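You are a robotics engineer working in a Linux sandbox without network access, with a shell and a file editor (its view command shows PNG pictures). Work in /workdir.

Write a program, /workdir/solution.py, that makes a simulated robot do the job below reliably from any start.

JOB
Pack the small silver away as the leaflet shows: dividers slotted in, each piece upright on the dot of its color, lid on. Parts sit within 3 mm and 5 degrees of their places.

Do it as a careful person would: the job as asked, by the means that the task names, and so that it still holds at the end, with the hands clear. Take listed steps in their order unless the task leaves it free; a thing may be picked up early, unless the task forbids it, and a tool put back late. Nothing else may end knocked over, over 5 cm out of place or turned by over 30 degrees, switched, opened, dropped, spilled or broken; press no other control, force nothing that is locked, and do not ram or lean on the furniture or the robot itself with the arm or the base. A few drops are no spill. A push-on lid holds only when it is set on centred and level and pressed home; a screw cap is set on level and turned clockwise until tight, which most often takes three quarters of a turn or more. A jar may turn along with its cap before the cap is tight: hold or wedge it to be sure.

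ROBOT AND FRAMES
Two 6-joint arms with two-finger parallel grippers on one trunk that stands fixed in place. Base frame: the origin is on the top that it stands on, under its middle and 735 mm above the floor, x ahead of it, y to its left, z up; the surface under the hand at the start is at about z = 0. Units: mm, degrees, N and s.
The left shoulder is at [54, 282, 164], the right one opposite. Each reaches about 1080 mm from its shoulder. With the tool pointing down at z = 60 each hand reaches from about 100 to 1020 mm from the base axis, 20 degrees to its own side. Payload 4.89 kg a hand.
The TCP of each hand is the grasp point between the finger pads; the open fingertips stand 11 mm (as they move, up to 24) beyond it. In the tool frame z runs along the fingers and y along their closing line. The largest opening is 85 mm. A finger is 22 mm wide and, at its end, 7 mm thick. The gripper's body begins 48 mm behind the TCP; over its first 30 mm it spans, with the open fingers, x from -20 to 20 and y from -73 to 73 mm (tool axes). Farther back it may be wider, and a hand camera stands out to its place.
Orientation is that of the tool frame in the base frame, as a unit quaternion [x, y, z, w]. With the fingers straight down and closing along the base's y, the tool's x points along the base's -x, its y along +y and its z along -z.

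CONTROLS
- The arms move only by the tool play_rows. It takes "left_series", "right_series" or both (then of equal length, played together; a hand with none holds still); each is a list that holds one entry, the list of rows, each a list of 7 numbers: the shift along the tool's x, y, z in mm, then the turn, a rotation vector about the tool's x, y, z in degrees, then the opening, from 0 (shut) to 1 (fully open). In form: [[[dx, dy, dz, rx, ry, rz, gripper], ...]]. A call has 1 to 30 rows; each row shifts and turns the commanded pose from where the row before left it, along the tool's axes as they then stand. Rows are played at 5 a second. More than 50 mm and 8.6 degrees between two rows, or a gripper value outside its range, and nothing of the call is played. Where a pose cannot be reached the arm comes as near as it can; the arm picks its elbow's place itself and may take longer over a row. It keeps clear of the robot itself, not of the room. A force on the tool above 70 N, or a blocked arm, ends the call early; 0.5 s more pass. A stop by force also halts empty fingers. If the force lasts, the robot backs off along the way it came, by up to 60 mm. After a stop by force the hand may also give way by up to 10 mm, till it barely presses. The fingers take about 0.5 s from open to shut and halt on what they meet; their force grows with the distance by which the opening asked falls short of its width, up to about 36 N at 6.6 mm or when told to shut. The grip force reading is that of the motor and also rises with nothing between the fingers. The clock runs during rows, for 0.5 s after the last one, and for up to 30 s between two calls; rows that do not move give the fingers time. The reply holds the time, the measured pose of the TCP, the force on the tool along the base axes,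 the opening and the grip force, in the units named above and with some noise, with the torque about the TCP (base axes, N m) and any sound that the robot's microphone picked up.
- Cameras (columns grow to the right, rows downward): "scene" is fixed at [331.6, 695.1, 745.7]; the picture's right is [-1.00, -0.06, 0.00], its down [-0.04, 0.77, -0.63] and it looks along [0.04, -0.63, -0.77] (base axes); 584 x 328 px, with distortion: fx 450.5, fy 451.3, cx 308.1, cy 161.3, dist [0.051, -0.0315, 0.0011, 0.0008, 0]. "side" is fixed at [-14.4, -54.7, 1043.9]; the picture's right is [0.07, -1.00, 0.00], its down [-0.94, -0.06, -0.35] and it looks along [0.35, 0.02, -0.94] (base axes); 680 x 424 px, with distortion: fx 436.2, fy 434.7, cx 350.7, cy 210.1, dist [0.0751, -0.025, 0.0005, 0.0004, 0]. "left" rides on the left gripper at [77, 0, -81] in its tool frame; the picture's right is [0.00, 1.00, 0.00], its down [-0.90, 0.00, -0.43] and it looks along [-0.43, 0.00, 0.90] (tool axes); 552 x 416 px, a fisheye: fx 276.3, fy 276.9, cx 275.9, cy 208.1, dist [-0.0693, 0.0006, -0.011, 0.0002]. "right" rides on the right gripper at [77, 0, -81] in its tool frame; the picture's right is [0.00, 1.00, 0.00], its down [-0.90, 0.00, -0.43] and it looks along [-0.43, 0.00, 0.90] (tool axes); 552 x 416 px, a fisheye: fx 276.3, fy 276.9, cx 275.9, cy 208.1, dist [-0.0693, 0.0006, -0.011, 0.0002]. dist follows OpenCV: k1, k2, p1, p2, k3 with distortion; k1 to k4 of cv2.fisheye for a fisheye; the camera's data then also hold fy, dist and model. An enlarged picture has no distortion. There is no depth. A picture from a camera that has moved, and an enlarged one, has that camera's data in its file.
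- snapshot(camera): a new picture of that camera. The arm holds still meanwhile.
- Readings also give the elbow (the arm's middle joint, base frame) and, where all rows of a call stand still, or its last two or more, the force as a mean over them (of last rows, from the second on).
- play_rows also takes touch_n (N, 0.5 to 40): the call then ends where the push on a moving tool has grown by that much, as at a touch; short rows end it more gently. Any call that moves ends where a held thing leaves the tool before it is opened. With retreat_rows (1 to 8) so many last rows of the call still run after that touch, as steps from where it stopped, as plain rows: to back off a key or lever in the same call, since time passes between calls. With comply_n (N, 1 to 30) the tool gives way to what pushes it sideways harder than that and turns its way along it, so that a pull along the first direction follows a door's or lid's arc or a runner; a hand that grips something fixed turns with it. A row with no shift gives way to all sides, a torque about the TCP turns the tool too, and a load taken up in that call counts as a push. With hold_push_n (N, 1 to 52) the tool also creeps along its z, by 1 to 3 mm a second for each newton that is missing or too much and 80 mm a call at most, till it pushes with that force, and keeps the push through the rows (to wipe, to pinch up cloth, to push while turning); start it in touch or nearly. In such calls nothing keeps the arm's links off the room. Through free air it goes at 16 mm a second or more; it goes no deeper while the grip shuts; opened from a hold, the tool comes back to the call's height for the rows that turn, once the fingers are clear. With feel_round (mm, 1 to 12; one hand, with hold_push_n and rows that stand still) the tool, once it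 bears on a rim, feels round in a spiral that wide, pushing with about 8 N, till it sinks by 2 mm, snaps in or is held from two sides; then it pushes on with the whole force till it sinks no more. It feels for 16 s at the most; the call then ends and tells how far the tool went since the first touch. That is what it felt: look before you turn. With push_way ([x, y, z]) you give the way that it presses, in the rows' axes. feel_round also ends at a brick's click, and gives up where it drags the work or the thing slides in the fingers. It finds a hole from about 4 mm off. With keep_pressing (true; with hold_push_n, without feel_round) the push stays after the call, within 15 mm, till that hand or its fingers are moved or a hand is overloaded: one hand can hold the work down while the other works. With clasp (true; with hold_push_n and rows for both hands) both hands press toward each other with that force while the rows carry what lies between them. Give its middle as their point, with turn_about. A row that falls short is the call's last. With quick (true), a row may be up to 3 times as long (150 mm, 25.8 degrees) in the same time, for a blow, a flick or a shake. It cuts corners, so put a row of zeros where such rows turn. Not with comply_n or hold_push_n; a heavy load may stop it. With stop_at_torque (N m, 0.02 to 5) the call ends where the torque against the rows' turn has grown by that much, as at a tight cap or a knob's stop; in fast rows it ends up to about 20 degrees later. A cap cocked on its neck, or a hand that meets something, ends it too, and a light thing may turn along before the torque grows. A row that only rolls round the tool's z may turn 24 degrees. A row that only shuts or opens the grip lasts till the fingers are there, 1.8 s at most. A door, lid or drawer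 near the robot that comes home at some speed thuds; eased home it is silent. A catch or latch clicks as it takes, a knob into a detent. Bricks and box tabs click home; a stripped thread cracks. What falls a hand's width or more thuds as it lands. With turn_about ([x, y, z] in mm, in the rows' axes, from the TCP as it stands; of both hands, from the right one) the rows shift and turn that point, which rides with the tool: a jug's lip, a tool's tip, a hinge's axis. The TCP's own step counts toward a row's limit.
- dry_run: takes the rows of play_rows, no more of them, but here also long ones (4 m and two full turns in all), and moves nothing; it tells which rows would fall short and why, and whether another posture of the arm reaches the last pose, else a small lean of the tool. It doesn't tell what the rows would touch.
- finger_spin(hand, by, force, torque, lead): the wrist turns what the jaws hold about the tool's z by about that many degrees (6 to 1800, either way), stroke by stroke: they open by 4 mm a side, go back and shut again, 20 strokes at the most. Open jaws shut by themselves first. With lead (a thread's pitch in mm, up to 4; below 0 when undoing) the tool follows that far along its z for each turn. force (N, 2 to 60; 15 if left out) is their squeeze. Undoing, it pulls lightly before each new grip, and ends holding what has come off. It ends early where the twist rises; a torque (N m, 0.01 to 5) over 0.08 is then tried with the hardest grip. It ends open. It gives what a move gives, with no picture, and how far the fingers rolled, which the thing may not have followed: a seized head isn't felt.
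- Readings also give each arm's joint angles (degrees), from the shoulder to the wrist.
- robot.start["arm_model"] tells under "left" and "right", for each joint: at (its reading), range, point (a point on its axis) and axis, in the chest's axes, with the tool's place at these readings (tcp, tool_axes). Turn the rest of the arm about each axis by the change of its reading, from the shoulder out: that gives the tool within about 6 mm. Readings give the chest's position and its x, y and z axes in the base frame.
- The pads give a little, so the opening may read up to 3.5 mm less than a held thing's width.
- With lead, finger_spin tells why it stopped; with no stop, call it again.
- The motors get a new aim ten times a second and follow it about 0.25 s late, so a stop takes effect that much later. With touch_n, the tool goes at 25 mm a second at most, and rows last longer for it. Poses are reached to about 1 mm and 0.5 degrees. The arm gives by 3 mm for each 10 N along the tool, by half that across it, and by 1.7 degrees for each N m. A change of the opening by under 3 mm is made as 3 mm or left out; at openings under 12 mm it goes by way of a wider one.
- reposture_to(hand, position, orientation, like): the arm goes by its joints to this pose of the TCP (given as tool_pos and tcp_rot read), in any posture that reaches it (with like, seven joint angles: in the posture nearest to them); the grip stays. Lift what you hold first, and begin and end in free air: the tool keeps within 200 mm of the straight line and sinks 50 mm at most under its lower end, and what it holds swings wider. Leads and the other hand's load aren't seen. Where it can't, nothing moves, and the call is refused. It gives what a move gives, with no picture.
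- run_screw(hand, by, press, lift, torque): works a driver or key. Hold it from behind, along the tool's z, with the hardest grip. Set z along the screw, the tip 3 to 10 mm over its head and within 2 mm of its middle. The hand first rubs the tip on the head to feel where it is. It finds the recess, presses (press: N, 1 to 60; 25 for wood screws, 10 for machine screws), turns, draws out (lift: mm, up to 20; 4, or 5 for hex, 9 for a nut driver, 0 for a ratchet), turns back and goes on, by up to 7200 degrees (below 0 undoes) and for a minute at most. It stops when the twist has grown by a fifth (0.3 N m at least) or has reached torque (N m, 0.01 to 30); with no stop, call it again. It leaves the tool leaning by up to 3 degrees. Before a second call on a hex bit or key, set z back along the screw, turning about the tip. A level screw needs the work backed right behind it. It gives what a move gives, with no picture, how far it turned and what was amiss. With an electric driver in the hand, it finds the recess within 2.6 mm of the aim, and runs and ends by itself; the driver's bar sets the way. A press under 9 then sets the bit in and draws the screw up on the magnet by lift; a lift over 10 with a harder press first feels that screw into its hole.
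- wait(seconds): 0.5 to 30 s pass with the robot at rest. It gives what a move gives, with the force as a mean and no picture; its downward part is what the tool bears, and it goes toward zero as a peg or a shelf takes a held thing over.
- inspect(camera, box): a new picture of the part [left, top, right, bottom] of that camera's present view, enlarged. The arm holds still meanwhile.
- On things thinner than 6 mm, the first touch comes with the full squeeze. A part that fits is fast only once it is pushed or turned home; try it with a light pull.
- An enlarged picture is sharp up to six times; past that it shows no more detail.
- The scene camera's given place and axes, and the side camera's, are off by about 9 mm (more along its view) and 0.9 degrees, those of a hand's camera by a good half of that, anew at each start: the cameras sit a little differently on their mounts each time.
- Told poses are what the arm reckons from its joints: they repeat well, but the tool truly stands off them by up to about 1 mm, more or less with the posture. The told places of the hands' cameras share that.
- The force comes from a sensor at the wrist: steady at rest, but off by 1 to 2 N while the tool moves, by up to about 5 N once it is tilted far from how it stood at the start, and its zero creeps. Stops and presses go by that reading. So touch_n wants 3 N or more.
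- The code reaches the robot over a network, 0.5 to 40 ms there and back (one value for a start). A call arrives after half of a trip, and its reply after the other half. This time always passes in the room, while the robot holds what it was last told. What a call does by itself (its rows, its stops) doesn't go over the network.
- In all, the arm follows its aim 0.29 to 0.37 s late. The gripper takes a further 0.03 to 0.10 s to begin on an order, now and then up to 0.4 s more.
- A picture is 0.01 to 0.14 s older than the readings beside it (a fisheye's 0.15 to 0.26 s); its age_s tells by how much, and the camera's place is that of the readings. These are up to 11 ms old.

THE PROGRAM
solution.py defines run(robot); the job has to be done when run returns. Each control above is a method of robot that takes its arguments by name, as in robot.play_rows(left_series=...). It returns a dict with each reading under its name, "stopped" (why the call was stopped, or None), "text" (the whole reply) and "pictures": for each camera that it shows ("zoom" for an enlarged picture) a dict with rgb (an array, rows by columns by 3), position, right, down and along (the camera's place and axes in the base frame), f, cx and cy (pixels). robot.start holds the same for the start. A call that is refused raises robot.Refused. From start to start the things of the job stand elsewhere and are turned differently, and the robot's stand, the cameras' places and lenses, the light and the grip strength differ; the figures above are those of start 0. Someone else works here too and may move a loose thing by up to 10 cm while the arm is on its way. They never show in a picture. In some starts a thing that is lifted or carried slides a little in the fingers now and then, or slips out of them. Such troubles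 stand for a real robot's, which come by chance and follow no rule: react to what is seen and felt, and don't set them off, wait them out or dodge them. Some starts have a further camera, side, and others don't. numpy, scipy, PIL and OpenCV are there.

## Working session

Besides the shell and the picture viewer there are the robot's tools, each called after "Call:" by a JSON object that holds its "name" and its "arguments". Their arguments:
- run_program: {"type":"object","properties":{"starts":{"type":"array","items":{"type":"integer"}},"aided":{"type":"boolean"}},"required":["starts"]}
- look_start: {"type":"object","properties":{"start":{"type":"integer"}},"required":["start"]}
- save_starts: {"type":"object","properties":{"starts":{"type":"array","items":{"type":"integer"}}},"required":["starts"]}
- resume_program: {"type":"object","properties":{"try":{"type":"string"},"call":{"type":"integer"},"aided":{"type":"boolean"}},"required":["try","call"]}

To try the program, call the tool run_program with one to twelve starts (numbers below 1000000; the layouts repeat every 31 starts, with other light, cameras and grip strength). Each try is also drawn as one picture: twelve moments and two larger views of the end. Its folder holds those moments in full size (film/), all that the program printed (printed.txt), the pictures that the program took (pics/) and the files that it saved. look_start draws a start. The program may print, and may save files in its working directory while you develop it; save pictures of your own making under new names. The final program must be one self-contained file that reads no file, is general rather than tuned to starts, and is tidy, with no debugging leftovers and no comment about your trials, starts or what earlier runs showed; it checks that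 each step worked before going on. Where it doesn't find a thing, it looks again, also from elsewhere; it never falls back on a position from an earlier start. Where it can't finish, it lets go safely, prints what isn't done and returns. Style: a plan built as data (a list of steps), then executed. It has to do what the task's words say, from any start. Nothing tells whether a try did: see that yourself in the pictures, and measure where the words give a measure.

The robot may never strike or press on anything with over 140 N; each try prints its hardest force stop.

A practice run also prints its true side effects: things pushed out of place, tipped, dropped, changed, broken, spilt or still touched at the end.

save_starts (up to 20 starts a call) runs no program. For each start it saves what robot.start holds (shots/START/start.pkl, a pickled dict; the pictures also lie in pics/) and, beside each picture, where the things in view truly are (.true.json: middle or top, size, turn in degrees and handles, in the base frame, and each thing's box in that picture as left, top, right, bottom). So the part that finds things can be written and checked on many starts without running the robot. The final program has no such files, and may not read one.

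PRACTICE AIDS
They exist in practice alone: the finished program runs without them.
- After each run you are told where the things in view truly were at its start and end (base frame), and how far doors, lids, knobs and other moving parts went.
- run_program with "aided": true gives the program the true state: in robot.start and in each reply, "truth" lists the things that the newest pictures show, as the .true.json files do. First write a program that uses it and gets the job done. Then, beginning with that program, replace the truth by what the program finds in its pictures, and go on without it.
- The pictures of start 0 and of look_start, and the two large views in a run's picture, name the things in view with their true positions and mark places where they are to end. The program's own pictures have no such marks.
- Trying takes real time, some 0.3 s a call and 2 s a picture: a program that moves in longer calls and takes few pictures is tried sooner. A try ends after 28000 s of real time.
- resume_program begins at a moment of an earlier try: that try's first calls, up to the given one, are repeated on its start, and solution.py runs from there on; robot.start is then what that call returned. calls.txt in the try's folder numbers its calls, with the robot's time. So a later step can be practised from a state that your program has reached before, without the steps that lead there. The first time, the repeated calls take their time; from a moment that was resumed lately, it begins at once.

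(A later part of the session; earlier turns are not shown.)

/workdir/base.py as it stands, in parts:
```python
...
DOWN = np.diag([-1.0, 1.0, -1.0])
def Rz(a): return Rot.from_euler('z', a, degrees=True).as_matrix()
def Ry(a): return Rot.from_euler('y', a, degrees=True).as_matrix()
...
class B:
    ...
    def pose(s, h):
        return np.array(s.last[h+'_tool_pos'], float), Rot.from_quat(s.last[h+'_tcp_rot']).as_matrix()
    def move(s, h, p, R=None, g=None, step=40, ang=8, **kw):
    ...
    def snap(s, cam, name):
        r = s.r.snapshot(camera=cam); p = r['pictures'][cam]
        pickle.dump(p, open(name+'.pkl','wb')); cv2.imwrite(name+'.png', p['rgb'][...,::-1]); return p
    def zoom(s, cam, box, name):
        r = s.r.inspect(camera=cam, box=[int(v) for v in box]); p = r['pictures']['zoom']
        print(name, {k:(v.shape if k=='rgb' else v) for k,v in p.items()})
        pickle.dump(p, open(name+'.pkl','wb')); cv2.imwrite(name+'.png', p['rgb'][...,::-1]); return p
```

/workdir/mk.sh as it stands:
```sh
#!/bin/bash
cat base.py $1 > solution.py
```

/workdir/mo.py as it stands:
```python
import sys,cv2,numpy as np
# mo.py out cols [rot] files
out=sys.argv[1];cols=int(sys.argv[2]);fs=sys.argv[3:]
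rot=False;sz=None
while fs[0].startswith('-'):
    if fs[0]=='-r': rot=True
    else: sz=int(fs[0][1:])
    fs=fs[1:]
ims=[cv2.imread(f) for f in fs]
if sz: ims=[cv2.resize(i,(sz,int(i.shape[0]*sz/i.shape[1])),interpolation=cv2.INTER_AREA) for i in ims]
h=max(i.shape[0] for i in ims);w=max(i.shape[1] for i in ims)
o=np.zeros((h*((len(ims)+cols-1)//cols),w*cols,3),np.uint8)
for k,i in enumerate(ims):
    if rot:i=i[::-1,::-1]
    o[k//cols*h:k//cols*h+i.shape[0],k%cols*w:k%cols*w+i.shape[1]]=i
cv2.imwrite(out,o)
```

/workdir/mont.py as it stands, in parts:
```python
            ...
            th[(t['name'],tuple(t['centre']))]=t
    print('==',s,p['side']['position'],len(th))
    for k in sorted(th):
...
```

View /workdir/tmp/a.png

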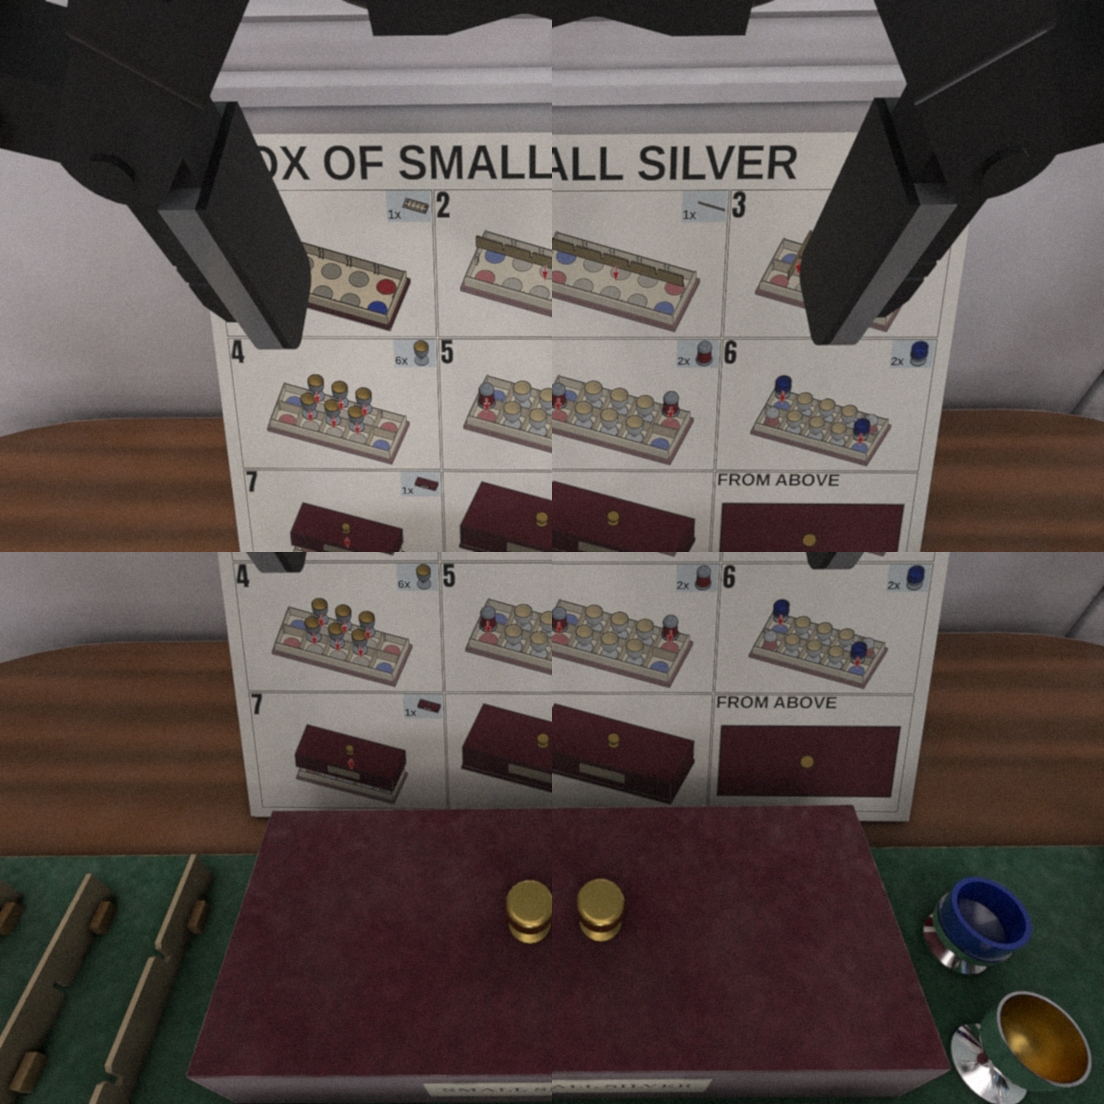

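View /workdir/tmp/b.png

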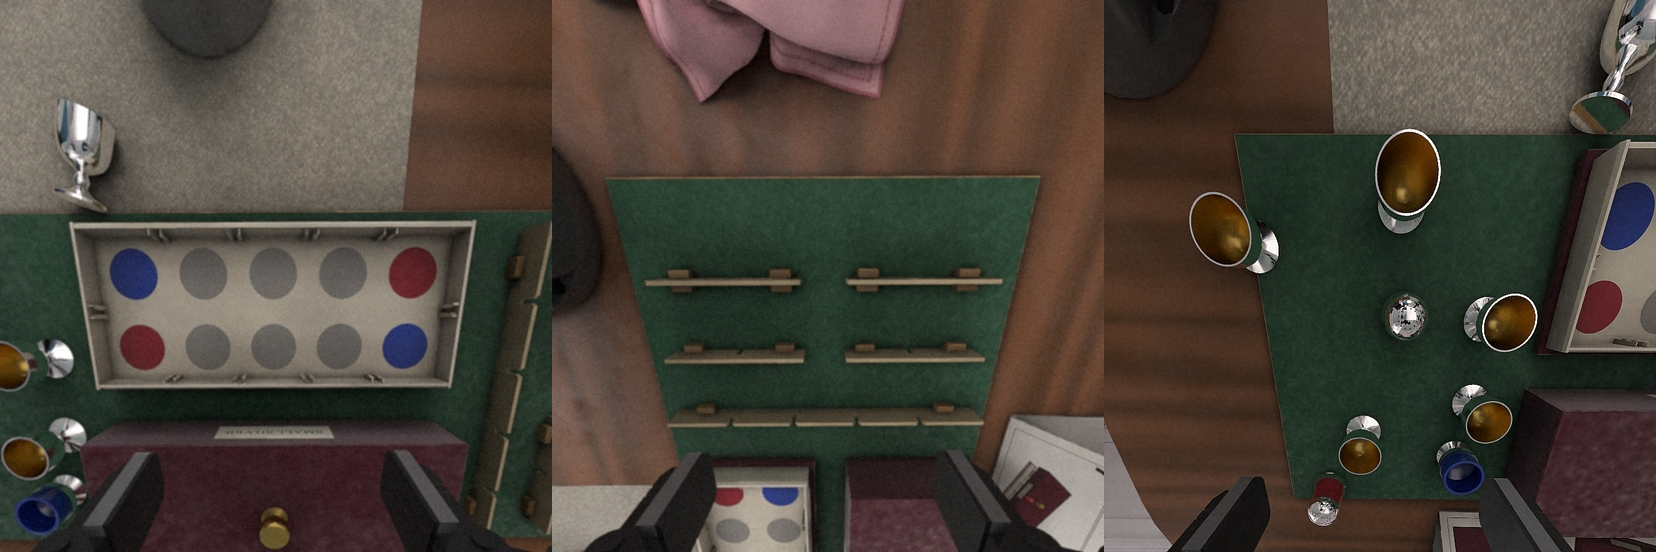

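```bash
cd /workdir; cat >> base.py <<'E'
    def look(s, h, P, size, name):
        p, R = s.pose(h)
        c = p + R @ np.array([77,0,-81.]); a = np.radians(25.5)
        ax = R @ np.array([[0,1,0],[-np.cos(a),0,-np.sin(a)],[-np.sin(a),0,np.cos(a)]]).T
        v = ax.T @ (np.array(P,float)-c); th = np.arctan2(np.hypot(v[0],v[1]), v[2]); d = th*(1-0.0693*th**2)
        u = 276+276.3*d*v[0]/max(1e-9,np.hypot(v[0],v[1])); w = 208+276.9*d*v[1]/max(1e-9,np.hypot(v[0],v[1]))
        r = size/2/np.linalg.norm(v)*276
        return s.zoom(h, [max(0,u-r), max(0,w-r), min(552,u+r), min(416,w+r)], name)
E
sed -i "s/^        print(name, {k.*$/        print(name, p['f'],p['cx'],p['cy'])/" base.py
cat > e1.py <<'E'
def run(robot):
    b = B(robot)
    b.move('left', [400, 265, 356])
    b.move('right', [400, -300, 340])
    b.move('left', [470, 50, 260], Ry(-25) @ DOWN, g=0)
    b.look('left', [640,190,210], 150, 'l1')
    b.look('left', [640,47,210], 150, 'l2')
    b.look('left', [640,-90,210], 150, 'l3')
    b.look('left', [540,190,50], 150, 'l7')
    b.move('left', [300, 47, 250], DOWN, g=1)
    b.move('left', [300, 47, 110], DOWN)
    b.look('left', [253,47,12], 330, 'b0')
    b.look('left', [310,76,25], 60, 'b1')
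    b.look('left', [253,195,25], 70, 'b2')
    b.look('left', [195,76,25], 60, 'b3')
    b.look('left', [310,190,25], 70, 'b4')
    b.move('left', [300, 47, 200], DOWN)
    b.move('left', [253, 240, 160], Rz(-90)@Ry(-25)@DOWN)
    b.look('left', [253,195,25], 160, 'c0')
    b.look('left', [315,257,25], 120, 'c1')
    b.look('left', [200,257,25], 100, 'c2')
    b.look('left', [253,-100,25], 80, 'c3')
    b.move('left', [240, 400, 110], Rz(-90)@Ry(-25)@DOWN)
    b.look('left', [240,377,25], 130, 'd0')
    b.look('left', [240,317,25], 130, 'd1')
    b.move('left', [240, 400, 160], Rz(-90)@DOWN)
    b.move('right', [300, -270, 200], DOWN)
    b.move('right', [320, -270, 110], Ry(-30)@DOWN)
    b.look('right', [384,-266,36], 80, 'p0')
    b.look('right', [456,-307,36], 80, 'p1')
    b.look('right', [412,-168,32], 80, 'p2')
    b.look('right', [403,47,85], 80, 'p3')
    b.move('right', [300, -270, 200], DOWN)
E
./mk.sh e1.py
```

```text
(no output)
```

Call:
{"name": "run_program", "arguments": {"starts": [0]}}

```text
start 0: the program ran to its end; ended at 19 s after 31 calls; force stops 0; side effects: none; picture: runs/004_start0/film.png
truly, at the start (base frame, mm): long divider middle [315.0, 257.0, 23.0], turned 0.0 degrees; short divider middle [240.0, 317.0, 23.0], turned 0.0 degrees; short divider middle [240.0, 377.0, 23.0], turned 0.0 degrees; short divider middle [390.0, 317.0, 23.0], turned 0.0 degrees; short divider middle [390.0, 377.0, 23.0], turned 0.0 degrees; salt cellar middle [17.0, -204.0, 24.0], turned 162.0 degrees; cordial cup middle [124.0, -98.0, 19.0], turned 73.0 degrees; cordial cup middle [384.0, -266.0, 36.0], turned -84.0 degrees; cordial cup middle [351.0, -158.0, 36.0], turned -90.0 degrees; pepper pot middle [272.0, -229.0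, 36.0], turned -135.0 degrees; pepper pot middle [456.0, -307.0, 36.0], turned 31.0 degrees; cordial cup middle [195.0, -233.0, 36.0], turned -90.0 degrees; cordial cup middle [222.0, -349.0, 36.0], turned -117.0 degrees; cordial cup middle [275.0, -157.0, 36.0], turned -24.0 degrees; salt cellar middle [412.0, -168.0, 32.0], turned 82.0 degrees; storage box lid middle [403.0, 47.0, 52.0], turned -90.0 degrees
truly, at the end (base frame, mm): long divider middle [315.0, 257.0, 23.0], turned 0.0 degrees; short divider middle [240.0, 317.0, 23.0], turned 0.0 degrees; short divider middle [240.0, 377.0, 23.0], turned 0.0 degrees; short divider middle [390.0, 317.0, 23.0], turned 0.0 degrees; short divider middle [390.0, 377.0, 23.0], turned 0.0 degrees; salt cellar middle [17.0, -204.0, 24.0], turned 162.0 degrees; cordial cup middle [124.0, -98.0, 19.0], turned 73.0 degrees; cordial cup middle [384.0, -266.0, 36.0], turned -84.0 degrees; cordial cup middle [351.0, -158.0, 36.0], turned -90.0 degrees; pepper pot middle [320.0, -314.0, 36.0], turned -138.0 degrees; pepper pot middle [456.0, -307.0, 36.0], turned 31.0 degrees; cordial cup middle [195.0, -233.0, 36.0], turned -90.0 degrees; cordial cup middle [222.0, -349.0, 36.0], turned -117.0 degrees; cordial cup middle [275.0, -157.0, 36.0], turned -24.0 degrees; salt cellar middle [412.0, -168.0, 32.0], turned 82.0 degrees; storage box lid middle [403.0, 47.0, 52.0], turned -90.0 degrees
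move left [400. 265. 356.] -> [399.7 265.2 355.5] rot err [ 0.   -0.23  0.  ] None [] F [0.3, 0.1, 0.4] open 85.1 t 1.7 0.5
move right [ 400. -300.  340.] -> [ 399.8 -299.8  339.7] rot err [ 0.11 -0.23 -0.  ] None [] F [-0.3, 0.1, 0.2] open 85.1 t 2.9 0.3
move left [470.  50. 260.] -> [469.   49.5 260.2] rot err [-0.02  0.04  0.11] None [] F [0.1, 0.4, 1.0] open 0.0 t 4.9 0.6
l1 639.6 -140.0 -45.0
l2 826.9 289.5 -89.7
l3 635.3 692.7 -44.1
l7 777.9 -160.8 547.8
move left [300.  47. 250.] -> [300.6  48.  250.8] rot err [-0.11 -0.57  0.  ] None [] F [0.1, -0.5, 0.4] open 85.1 t 6.7 0.4
move left [300.  47. 110.] -> [298.8  46.9 109.4] rot err [0.23 0.57 0.  ] None [] F [0.0, 0.3, 0.0] open 85.1 t 8.2 0.4
b0 128.7 275.8 275.8
b1 1656.5 11.1 196.2
b2 663.8 -409.1 495.8
b3 833.5 66.0 913.7
b4 998.3 -533.3 221.8
move left [300.  47. 200.] -> [299.6  47.5 200.8] rot err [-0.11 -0.23  0.  ] None [] F [0.1, 0.3, -0.5] open 85.1 t 9.6 0.4
move left [253. 240. 160.] -> [254.2 237.6 160. ] rot err [0.09 0.24 0.69] None [] F [0.0, -0.1, 1.0] open 85.1 t 12.6 0.8
c0 655.6 282.1 432.3
c1 512.8 9.6 611.7
c2 678.8 545.6 671.4
c3 2059.2 302.9 -388.7
move left [240. 400. 110.] -> [254.3 237.9 160.1] rot err [0.33 0.47 0.64] None [] F [-0.1, 0.0, 0.8] open 85.1 t 13.6 0.3
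d0 513.3 343.8 768.6
d1 507.1 343.4 663.7
move left [240. 400. 160.] -> [254.  239.  159.9] rot err [-24.73   0.24   0.82] None [] F [-0.2, -0.2, 1.1] open 85.1 t 14.6 0.3
move right [ 300. -270.  200.] -> [ 299.4 -270.6  200.4] rot err [ 0.   -0.11 -0.11] None [] F [0.2, -0.2, 0.5] open 85.1 t 16.2 0.4
move right [ 320. -270.  110.] -> [ 317.2 -269.5  124.7] rot err [ 0.14  4.82 -0.08] None [] F [1.4, -0.3, -1.3] open 85.1 t 17.6 0.5
p0 1428.8 256.0 218.7
p1 1756.2 538.0 -88.8
p2 1374.6 -342.7 131.3
p3 268.5 -24.0 -24.0
move right [ 300. -270.  200.] -> [ 299.7 -270.1  199.7] rot err [-0.23 -0.34  0.  ] None [] F [-0.3, 0.1, -0.1] open 85.1 t 19.2 0.5
```

```bash
cd /workdir/runs/004_start0; python ../../mo.py ../../tmp/a.png 4 -r -420 l1.png l2.png l3.png l7.png;  python ../../mo.py ../../tmp/b.png 3 b0.png b1.png b2.png b3.png b4.png c3.png;  python ../../mo.py ../../tmp/c.png 3 -r c0.png c1.png d1.png p0.png p1.png p2.png
```

```text
(no output)
```

View /workdir/tmp/a.png

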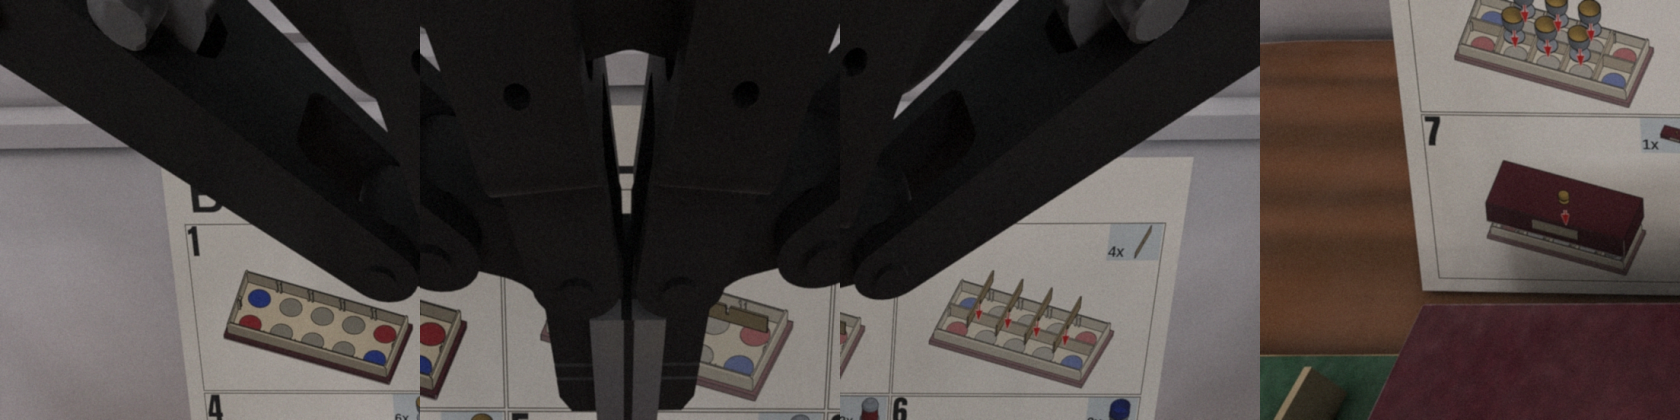

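View /workdir/tmp/b.png

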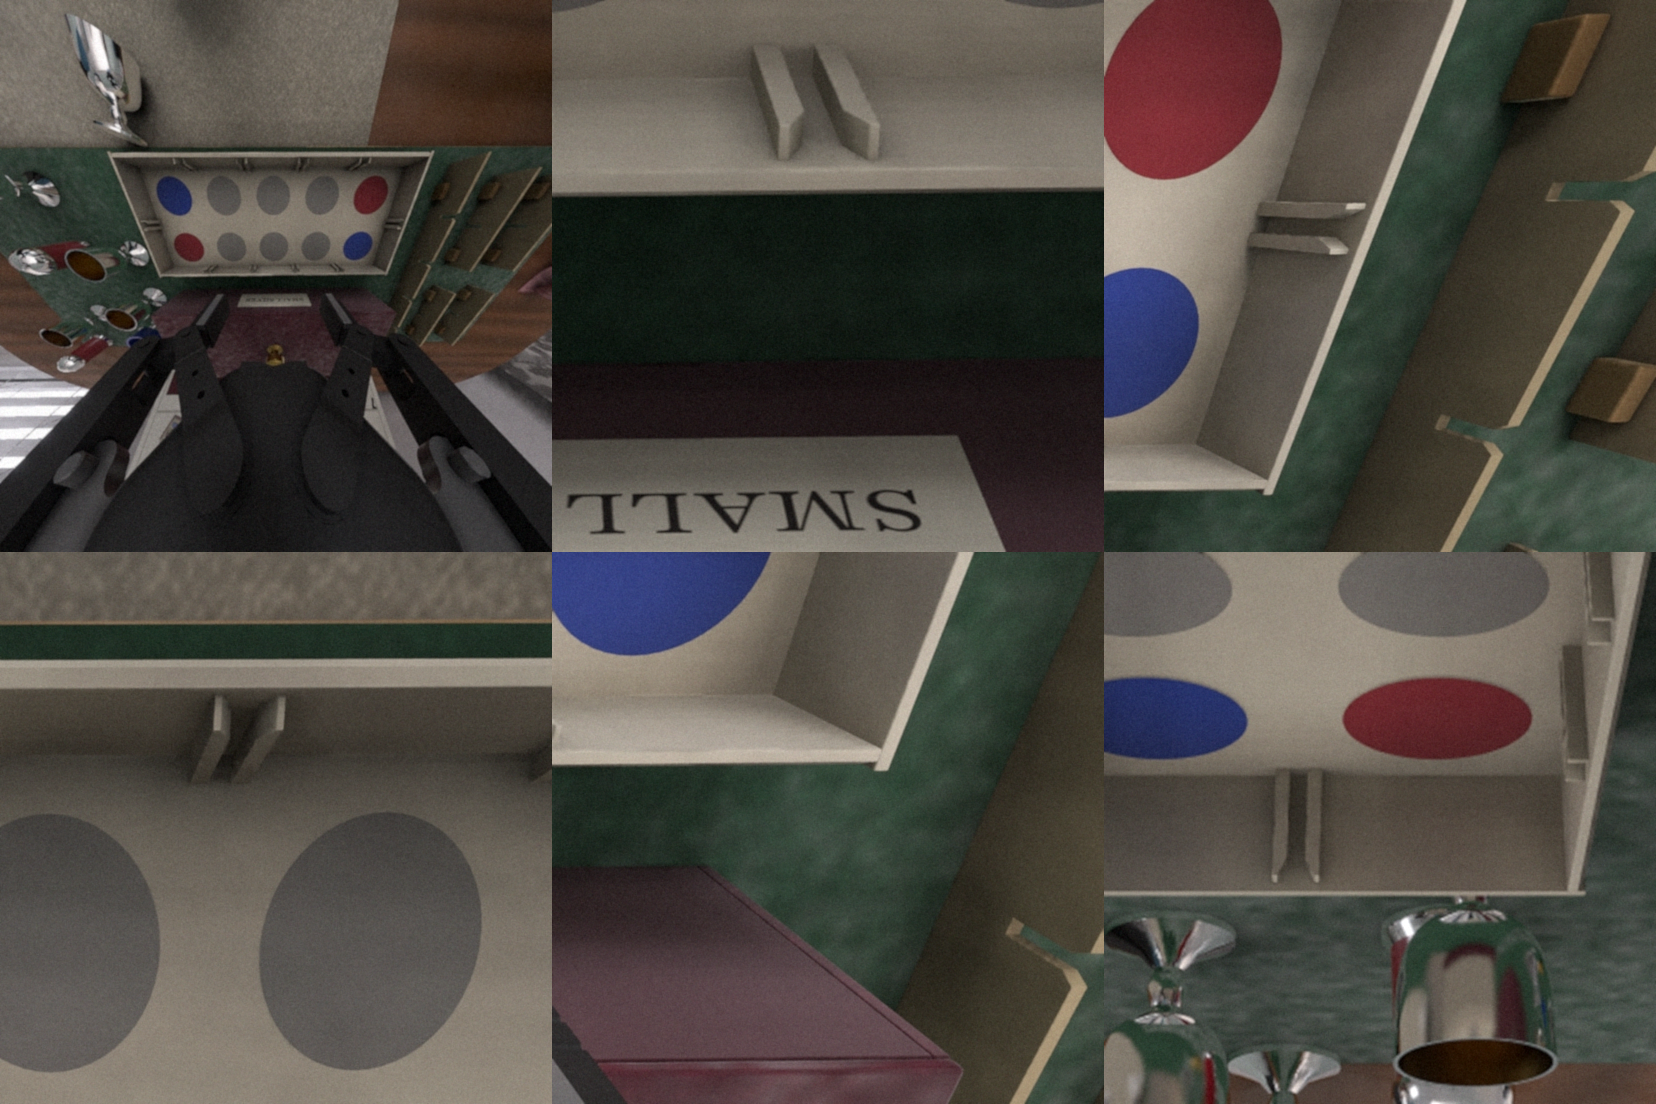

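View /workdir/tmp/c.png

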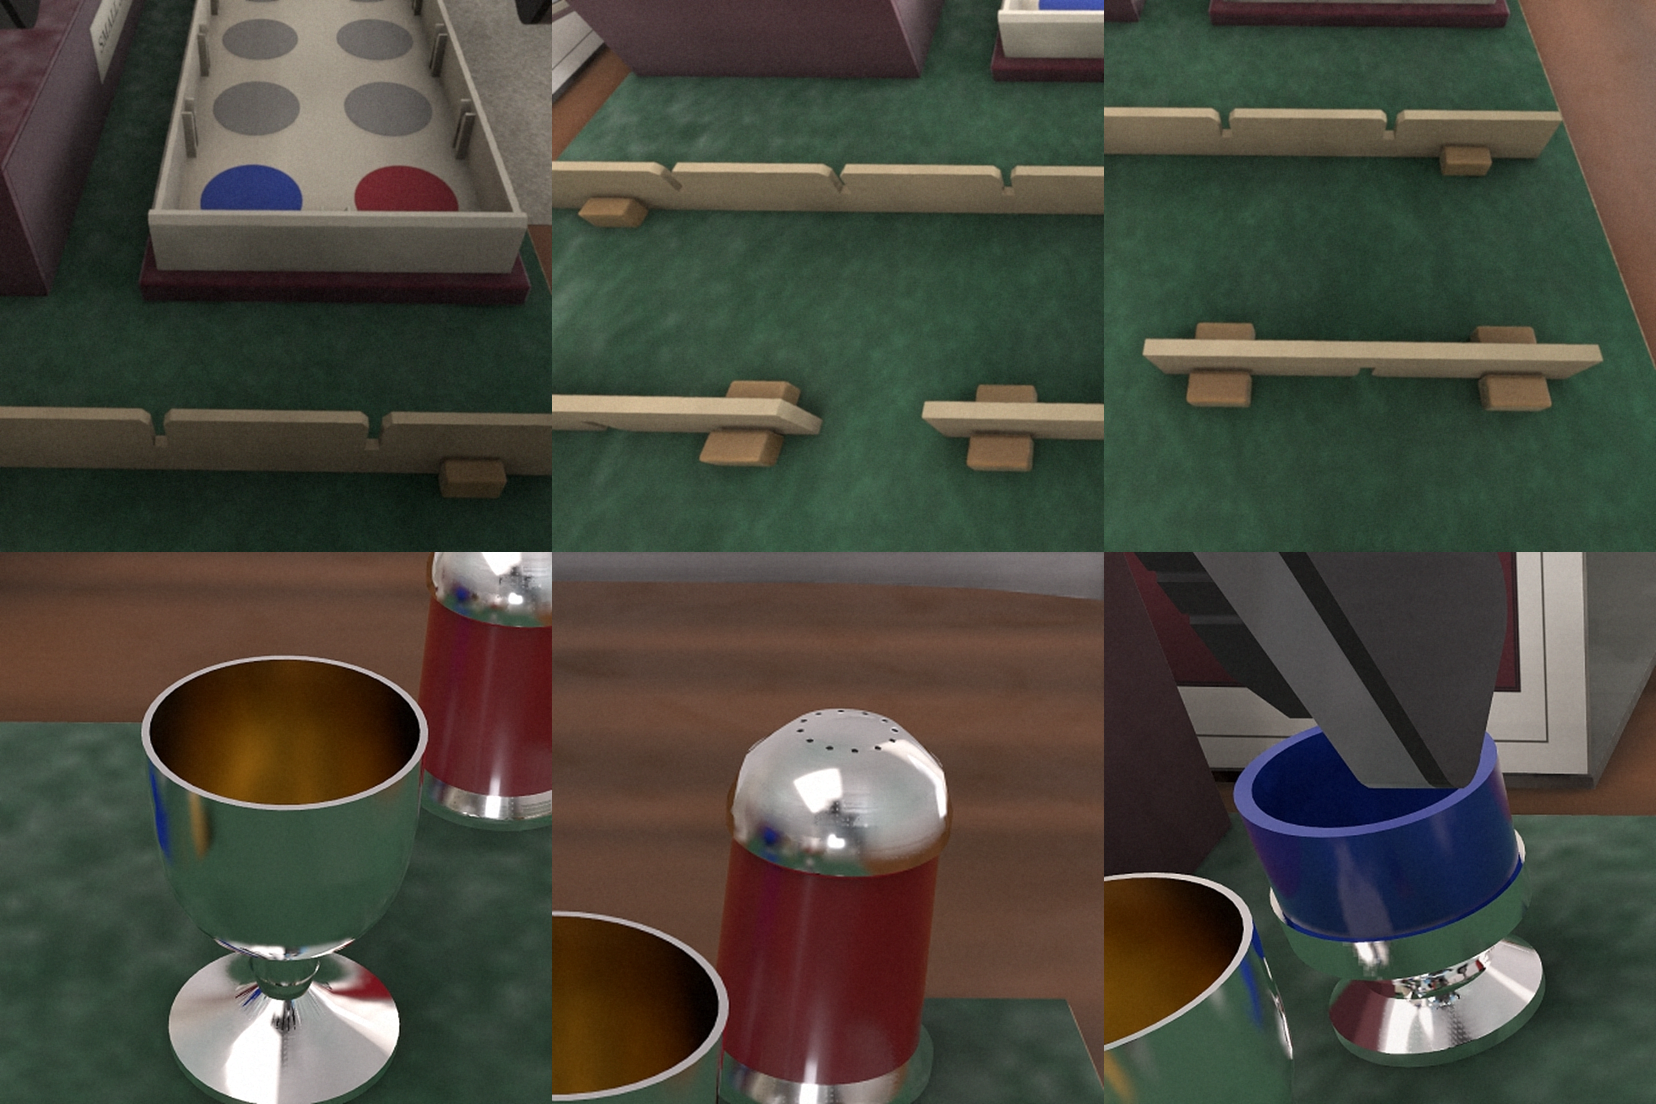

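```bash
cd /workdir; cat >> base.py <<'E'
    def dry(s, h, poses):
        p0, R0 = s.pose(h); rows=[]
        for p,R in poses:
            p=np.array(p,float)
            rv = Rot.from_matrix(R0.T @ R).as_rotvec(degrees=True)
            rows.append([*map(float,R0.T@(p-p0)),*map(float,rv),s.g[h]]); p0,R0=p,R
        t=time.time()
        r=s.r.dry_run(**{h+'_series':[rows]})
        print('DRY',h,[list(p) for p,R in poses],round(time.time()-t,2),{k:v for k,v in r.items() if k!='text'}, r['text'])
        return r
E
cat > e1.py <<'E'
def run(robot):
    b = B(robot)
    b.move('left', [400, 265, 356])
    b.move('right', [400, -300, 340])
    b.dry('right', [([17,-204,200],DOWN),([17,-204,40],DOWN)])
    b.dry('right', [([100,-100,200],DOWN),([100,-100,20],DOWN)])
    b.dry('right', [([180,-340,200],DOWN),([180,-340,50],DOWN)])
    b.dry('right', [([220,-340,200],DOWN),([220,-340,50],DOWN)])
    b.dry('left', [([200,0,200],DOWN),([17,-204,200],DOWN),([17,-204,40],DOWN)])
    b.dry('left', [([200,0,200],DOWN),([100,60,200],DOWN),([100,60,40],DOWN)])
    b.dry('left', [([200,0,200],DOWN),([0,0,200],DOWN),([0,0,40],DOWN)])
    b.dry('left', [([240,377,200],DOWN),([240,377,35],DOWN)])
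    b.move('left', [350, 100, 250], Rz(-90)@Ry(-65)@DOWN)
    b.move('right', [350, -200, 200], DOWN)
    b.look('left', [330,-200,290], 330, 'g0')
    b.move('right', [350, -200, 200], Rz(90)@DOWN, g=0.5)
    b.look('left', [350,-200,290], 330, 'g1')
    b.move('right', [450, -250, 250], DOWN)
    b.move('left', [350, 150, 250], Rz(-90)@DOWN)
    b.move('right', [330, -100, 200], Rz(90)@DOWN)
    b.move('right', [330, -100, 200], Rz(160)@Ry(-30)@DOWN)
    b.look('right', [0,0,120], 400, 'g2')
    b.snap('right','g3')
    b.snap('scene','g4')
    b.snap('side','g5')
E
./mk.sh e1.py
```

```text
(no output)
```

Call:
{"name": "run_program", "arguments": {"starts": [2]}}

```text
start 2: the program ran to its end; ended at 24 s after 23 calls; force stops 0; side effects: none; picture: runs/005_start2/film.png
truly, at the start (base frame, mm): long divider middle [315.0, 207.0, 23.0], turned 0.0 degrees; short divider middle [240.0, 267.0, 23.0], turned 0.0 degrees; short divider middle [240.0, 327.0, 23.0], turned 0.0 degrees; short divider middle [390.0, 267.0, 23.0], turned 0.0 degrees; short divider middle [390.0, 327.0, 23.0], turned 0.0 degrees; salt cellar middle [262.0, -313.0, 32.0], turned 21.0 degrees; cordial cup middle [18.0, -178.0, 28.0], turned 117.0 degrees; cordial cup middle [404.0, -270.0, 36.0], turned 9.0 degrees; cordial cup middle [351.0, -199.0, 36.0], turned -113.0 degrees; pepper pot middle [221.0, -201.0, 36.0], turned -166.0 degrees; pepper pot middle [394.0, -395.0, 36.0], turned -169.0 degrees; cordial cup middle [245.0, -392.0, 36.0], turned -162.0 degrees; cordial cup middle [77.0, -255.0, 28.0], turned 147.0 degrees; salt cellar middle [429.0, -208.0, 32.0], turned -90.0 degrees; storage box lid middle [403.0, -3.0, 52.0], turned -90.0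 degrees; silver box leaflet middle [595.0, -30.0, 133.0], turned -91.0 degrees
truly, at the end (base frame, mm): long divider middle [315.0, 207.0, 23.0], turned 0.0 degrees; short divider middle [240.0, 267.0, 23.0], turned 0.0 degrees; short divider middle [240.0, 327.0, 23.0], turned 0.0 degrees; short divider middle [390.0, 267.0, 23.0], turned 0.0 degrees; short divider middle [390.0, 327.0, 23.0], turned 0.0 degrees; salt cellar middle [262.0, -313.0, 32.0], turned 21.0 degrees; cordial cup middle [18.0, -178.0, 28.0], turned 117.0 degrees; cordial cup middle [404.0, -270.0, 36.0], turned 9.0 degrees; cordial cup middle [351.0, -199.0, 36.0], turned -113.0 degrees; pepper pot middle [221.0, -201.0, 36.0], turned -166.0 degrees; pepper pot middle [394.0, -395.0, 36.0], turned -169.0 degrees; cordial cup middle [88.0, -88.0, 28.0], turned -55.0 degrees; cordial cup middle [245.0, -392.0, 36.0], turned -162.0 degrees; cordial cup middle [77.0, -255.0, 28.0], turned 147.0 degrees; salt cellar middle [429.0, -208.0, 32.0], turned -90.0 degrees; storage box lid middle [403.0, -3.0, 52.0], turned -90.0 degrees
17, -204, 40]] 0.13 {'stopped': None, 'left hand would fall short': 'row 2, 3 (row 2: the arm would meet the other arm; short by 100.0 mm and 0.0 degrees; no clear posture reaches the last pose from here)', 'pictures': {}} left hand would fall short: row 2, 3 (row 2: the arm would meet the other arm; short by 100.0 mm and 0.0 degrees; no clear posture reaches the last pose from here)
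DRY left [[200, 0, 200], [100, 60, 200], [100, 60, 40]] 0.07 {'stopped': None, 'every row is in reach': '', 'pictures': {}} every row is in reach
DRY left [[200, 0, 200], [0, 0, 200], [0, 0, 40]] 0.12 {'stopped': None, 'left hand would fall short': "row 2, 3 (row 2: the arm would meet the robot's body; short by 69.0 mm and 0.0 degrees; no clear posture reaches the last pose from here)", 'pictures': {}} left hand would fall short: row 2, 3 (row 2: the arm would meet the robot's body; short by 69.0 mm and 0.0 degrees; no clear posture reaches the last pose from here)
DRY left [[240, 377, 200], [240, 377, 35]] 0.08 {'stopped': None, 'left hand would fall short': "row 2 (row 2: the arm would meet the robot's body; short by 104.0 mm and 0.0 degrees; no clear posture reaches the last pose from here; it does with the tool turned by [0.0, 15.0, 0.0] degrees about the base axes)", 'pictures': {}} left hand would fall short: row 2 (row 2: the arm would meet the robot's body; short by 104.0 mm and 0.0 degrees; no clear posture reaches the last pose from here; it does with the tool turned by [0.0, 15.0, 0.0] degrees about the base axes)
move left [350. 100. 250.] -> [349.8 100.4 250. ] rot err [ 0.   -0.01  0.29] None [] F [-1.9, 0.5, 0.8] open 85.1 t 7.4 1.1
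move right [ 350. -200.  200.] -> [ 350.1 -200.   200.9] rot err [-0.11  0.    0.  ] None [] F [0.0, -0.1, 0.4] open 85.1 t 9.1 0.8
g0 543.3 320.2 141.9
move right [ 350. -200.  200.] -> [ 349.9 -199.9  199.4] rot err [0.   0.16 0.  ] None [] F [0.0, -0.4, 0.5] open 42.4 t 12.2 1.0
g1 543.9 280.0 145.6
move right [ 450. -250.  250.] -> [ 450.1 -250.5  249.6] rot err [ 0.    0.   -0.11] None [] F [-0.9, 0.4, 0.2] open 42.4 t 15.4 1.0
move left [350. 150. 250.] -> [349.8 149.3 250.7] rot err [-0.08 -0.24 -0.16] None [] F [-1.0, -0.8, -1.1] open 85.1 t 17.9 1.0
move right [ 330. -100.  200.] -> [329.9 -99.3 200.8] rot err [ 0.16 -0.   -0.16] None [] F [0.4, -0.6, 0.3] open 42.4 t 21.0 1.0
move right [ 330. -100.  200.] -> [330.4 -99.7 199.3] rot err [ 0.19 -0.38  0.02] None [] F [1.0, 2.0, -0.4] open 42.4 t 23.7 1.0
g2 416.2 240.1 43.1
```

```bash
cd /workdir/runs/005_start2; grep DRY printed.txt | head -4 | sed 's/{.*}//' ; python ../../mo.py ../../tmp/a.png 3 -r g0.png g1.png g2.png; python ../../mo.py ../../tmp/b.png 2 g4.png g5.png
```

```text
DRY right [[17, -204, 200], [17, -204, 40]] 0.09  right hand would fall short: row 2 (row 2: the arm would meet the robot's body; short by 16.0 mm and 0.0 degrees; no clear posture reaches the last pose from here; it does with the tool turned by [-15.0, 0.0, 0.0] degrees about the base axes)
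DRY right [[100, -100, 200], [100, -100, 20]] 0.06  every row is in reach
DRY right [[180, -340, 200], [180, -340, 50]] 0.1  right hand would fall short: row 1, 2 (row 1: the arm would meet the robot's body; short by 29.0 mm and 0.0 degrees; no clear posture reaches the last pose from here)
DRY right [[220, -340, 200], [220, -340, 50]] 0.09  right hand would fall short: row 2 (row 2: the arm would meet the robot's body; short by 104.0 mm and 0.0 degrees; no clear posture reaches the last pose from here; it does with the tool turned by [-30.0, 0.0, 0.0] degrees about the base axes)
```

View /workdir/tmp/a.png

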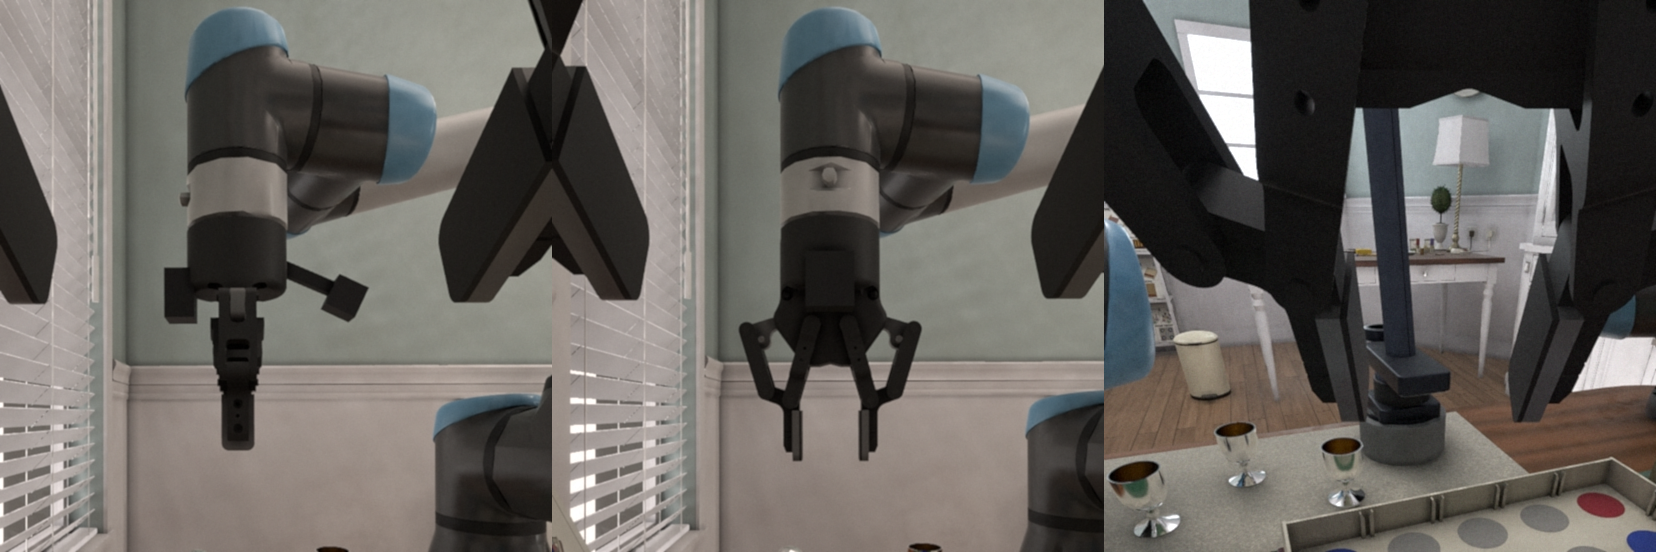

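View /workdir/runs/005_start2/film.png

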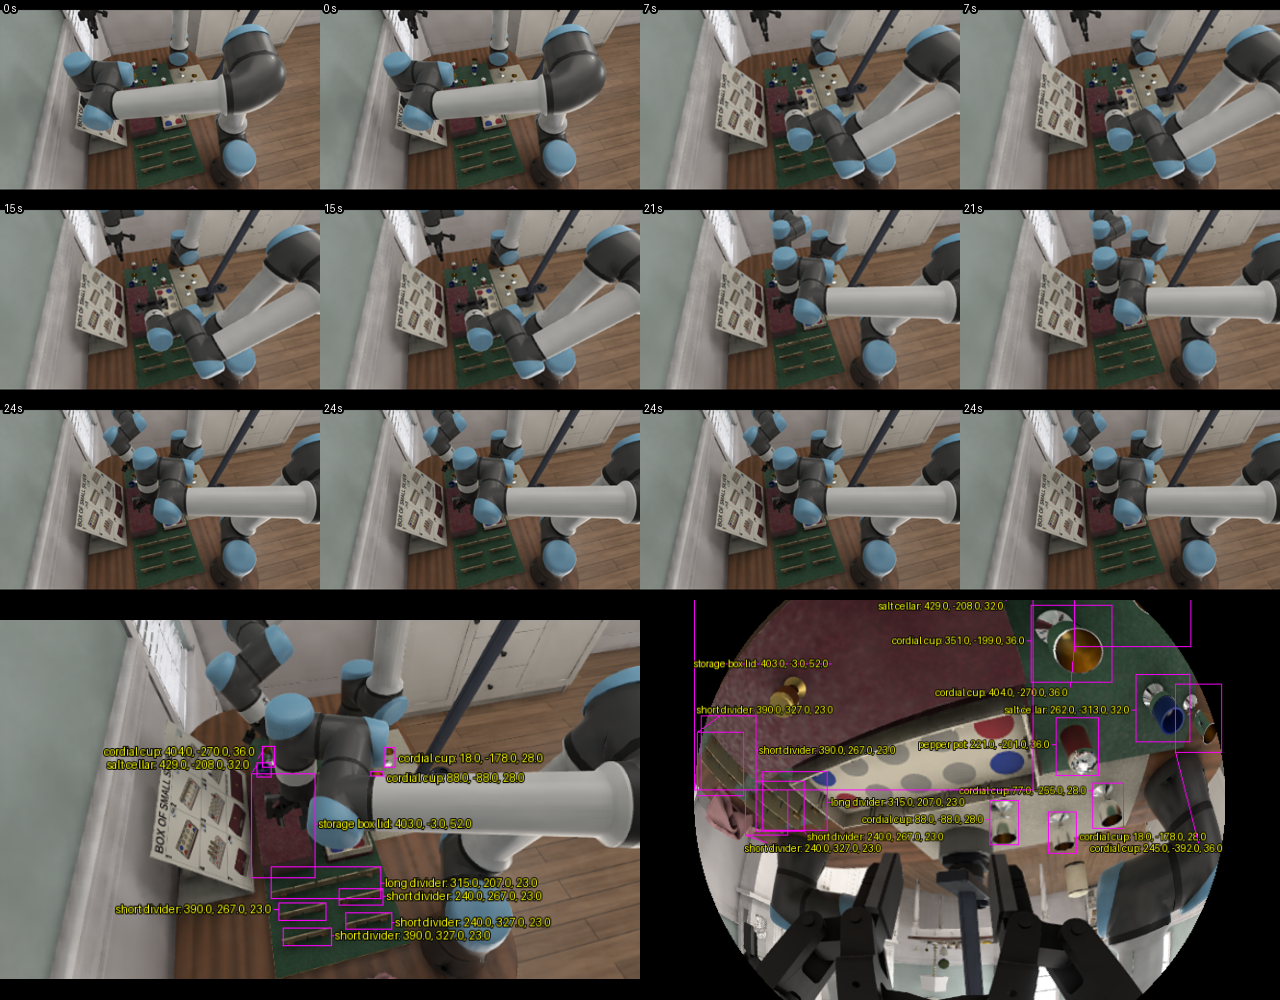

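```bash
cd /workdir; cat > util.py <<'E'
import numpy as np, cv2, pickle, json
from scipy.spatial.transform import Rotation as Rot
def load(f): return pickle.load(open(f,'rb'))
def proj(p,P):
    P=np.asarray(P,float); A=np.array([p['right'],p['down'],p['along']])
    v=(P-p['position'])@A.T
    m=p.get('model')
    if m=='fisheye':
        r=np.hypot(v[...,0],v[...,1])+1e-12; th=np.arctan2(r,v[...,2]); k=p['dist']
        d=th*(1+k[0]*th**2+k[1]*th**4+k[2]*th**6+k[3]*th**8); x=v[...,0]*d/r; y=v[...,1]*d/r
    else:
        x=v[...,0]/v[...,2]; y=v[...,1]/v[...,2]
        if m=='radial':
            k=p['dist']; r2=x*x+y*y; s=1+k[0]*r2+k[1]*r2*r2; x,y=x*s,y*s
    return np.stack([p['cx']+p['f']*x,p['cy']+p.get('fy',p['f'])*y],-1)
def ortho(p,o,ex,ey,xr,yr,s,grid=10,lab=2):
    xs=np.arange(xr[0],xr[1],1/s); ys=np.arange(yr[0],yr[1],1/s)
    P=np.array(o,float)+xs[None,:,None]*np.array(ex,float)+ys[:,None,None]*np.array(ey,float)
    uv=proj(p,P).astype(np.float32)
    im=cv2.remap(p['rgb'],uv[...,0],uv[...,1],cv2.INTER_LINEAR)[...,::-1].copy()
    im=(255*(im/255.)**0.6).astype(np.uint8)
    if grid:
        ov=im.copy()
        for x in range(int(np.ceil(xr[0]/grid))*grid,int(xr[1]),grid):
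            u=int(round((x-xr[0])*s)); cv2.line(ov,(u,0),(u,im.shape[0]),(0,255,255),1)
        for y in range(int(np.ceil(yr[0]/grid))*grid,int(yr[1]),grid):
            u=int(round((y-yr[0])*s)); cv2.line(ov,(0,u),(im.shape[1],u),(0,255,255),1)
        im=cv2.addWeighted(im,.75,ov,.25,0)
        g=grid*lab
        for x in range(int(np.ceil(xr[0]/g))*g,int(xr[1]),g): cv2.putText(im,str(x),(int((x-xr[0])*s)-8,10),0,.35,(0,0,255),1)
        for y in range(int(np.ceil(yr[0]/g))*g,int(yr[1]),g): cv2.putText(im,str(y),(0,int((y-yr[0])*s)+3),0,.35,(0,0,255),1)
    return im
E
python - <<'E'
from util import *
a=ortho(load('runs/005_start2/g0.pkl'),[350.1,-200,200.9],[-1,0,0],[0,0,-1],(-90,170),(-310,40),2.4)
b=ortho(load('runs/005_start2/g1.pkl'),[349.9,-199.9,199.4],[-1,0,0],[0,0,-1],(-90,170),(-310,40),2.4)
cv2.imwrite('tmp/a.png',np.hstack([a,b]))
for s in (0,6,14,29):
    d=load(f'shots/{s}/start.pkl'); print(d['arm_model']['right']['point'][0],d['arm_model']['left']['point'][0])
E
```

```text
[60.0, -420.0, 0.0] [60.0, 420.0, 0.0]
[60.0, -420.0, 0.0] [60.0, 420.0, 0.0]
[60.0, -420.0, 0.0] [60.0, 420.0, 0.0]
[60.0, -420.0, 0.0] [60.0, 420.0, 0.0]
```

View /workdir/tmp/a.png

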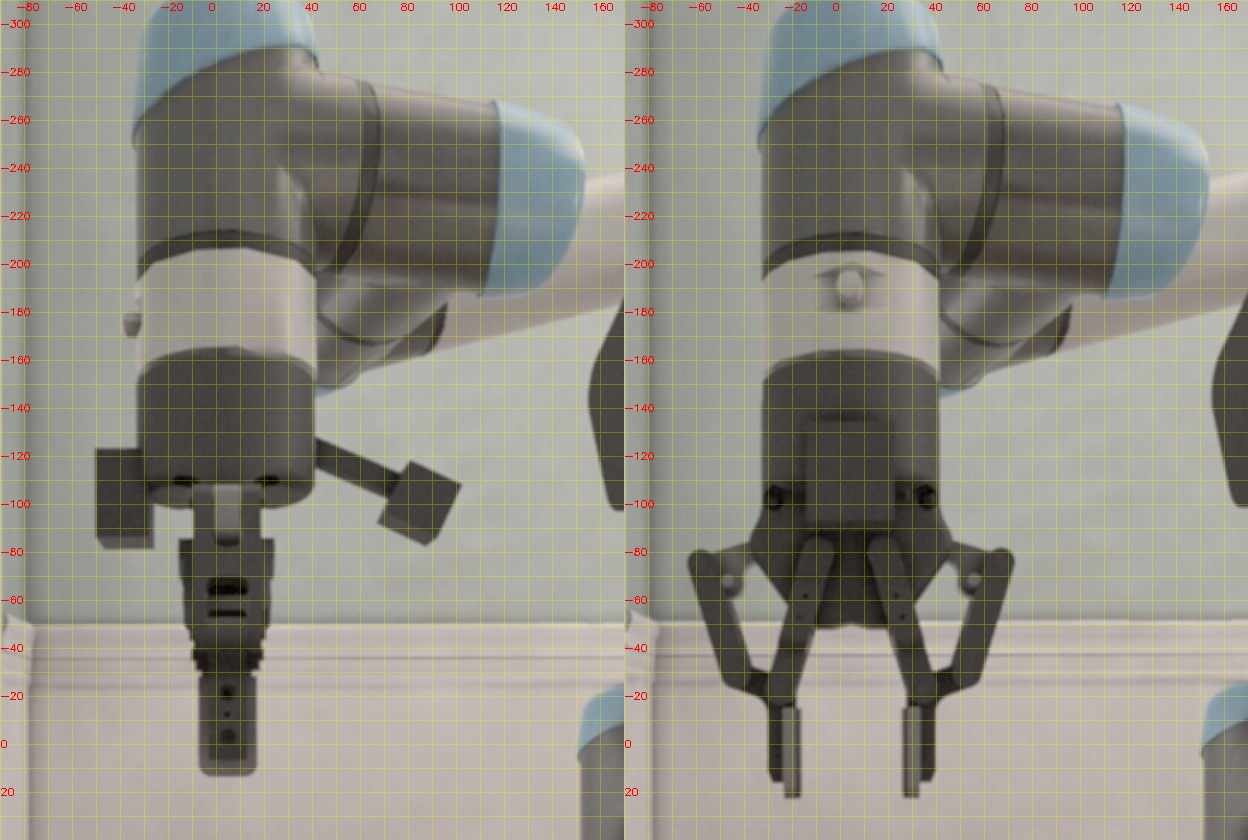

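```bash
cd /workdir; python - <<'E'
from util import *
ims=[]
for s,c in ((19,'side'),(18,'side'),(3,'scene')):
    p=load(f'shots/{s}/start.pkl')['pictures'][c]
    ims.append(ortho(p,[0,0,0],[1,0,0],[0,0,-1],(-300,200),(-700,40),1.0,grid=50,lab=2))
cv2.imwrite('tmp/a.png',np.hstack(ims))
a=ortho(load('runs/005_start2/g2.pkl'),[0,0,0],[1,0,0],[0,0,-1],(-200,150),(-300,30),2,grid=20,lab=2)
b=ortho(load('shots/0/start.pkl')['pictures']['side'],[0,0,95],[1,0,0],[0,-1,0],(-200,150),(-165,165),2,grid=20,lab=2)
cv2.imwrite('tmp/b.png',np.hstack([a,b]))
E
```

```text
(no output)
```

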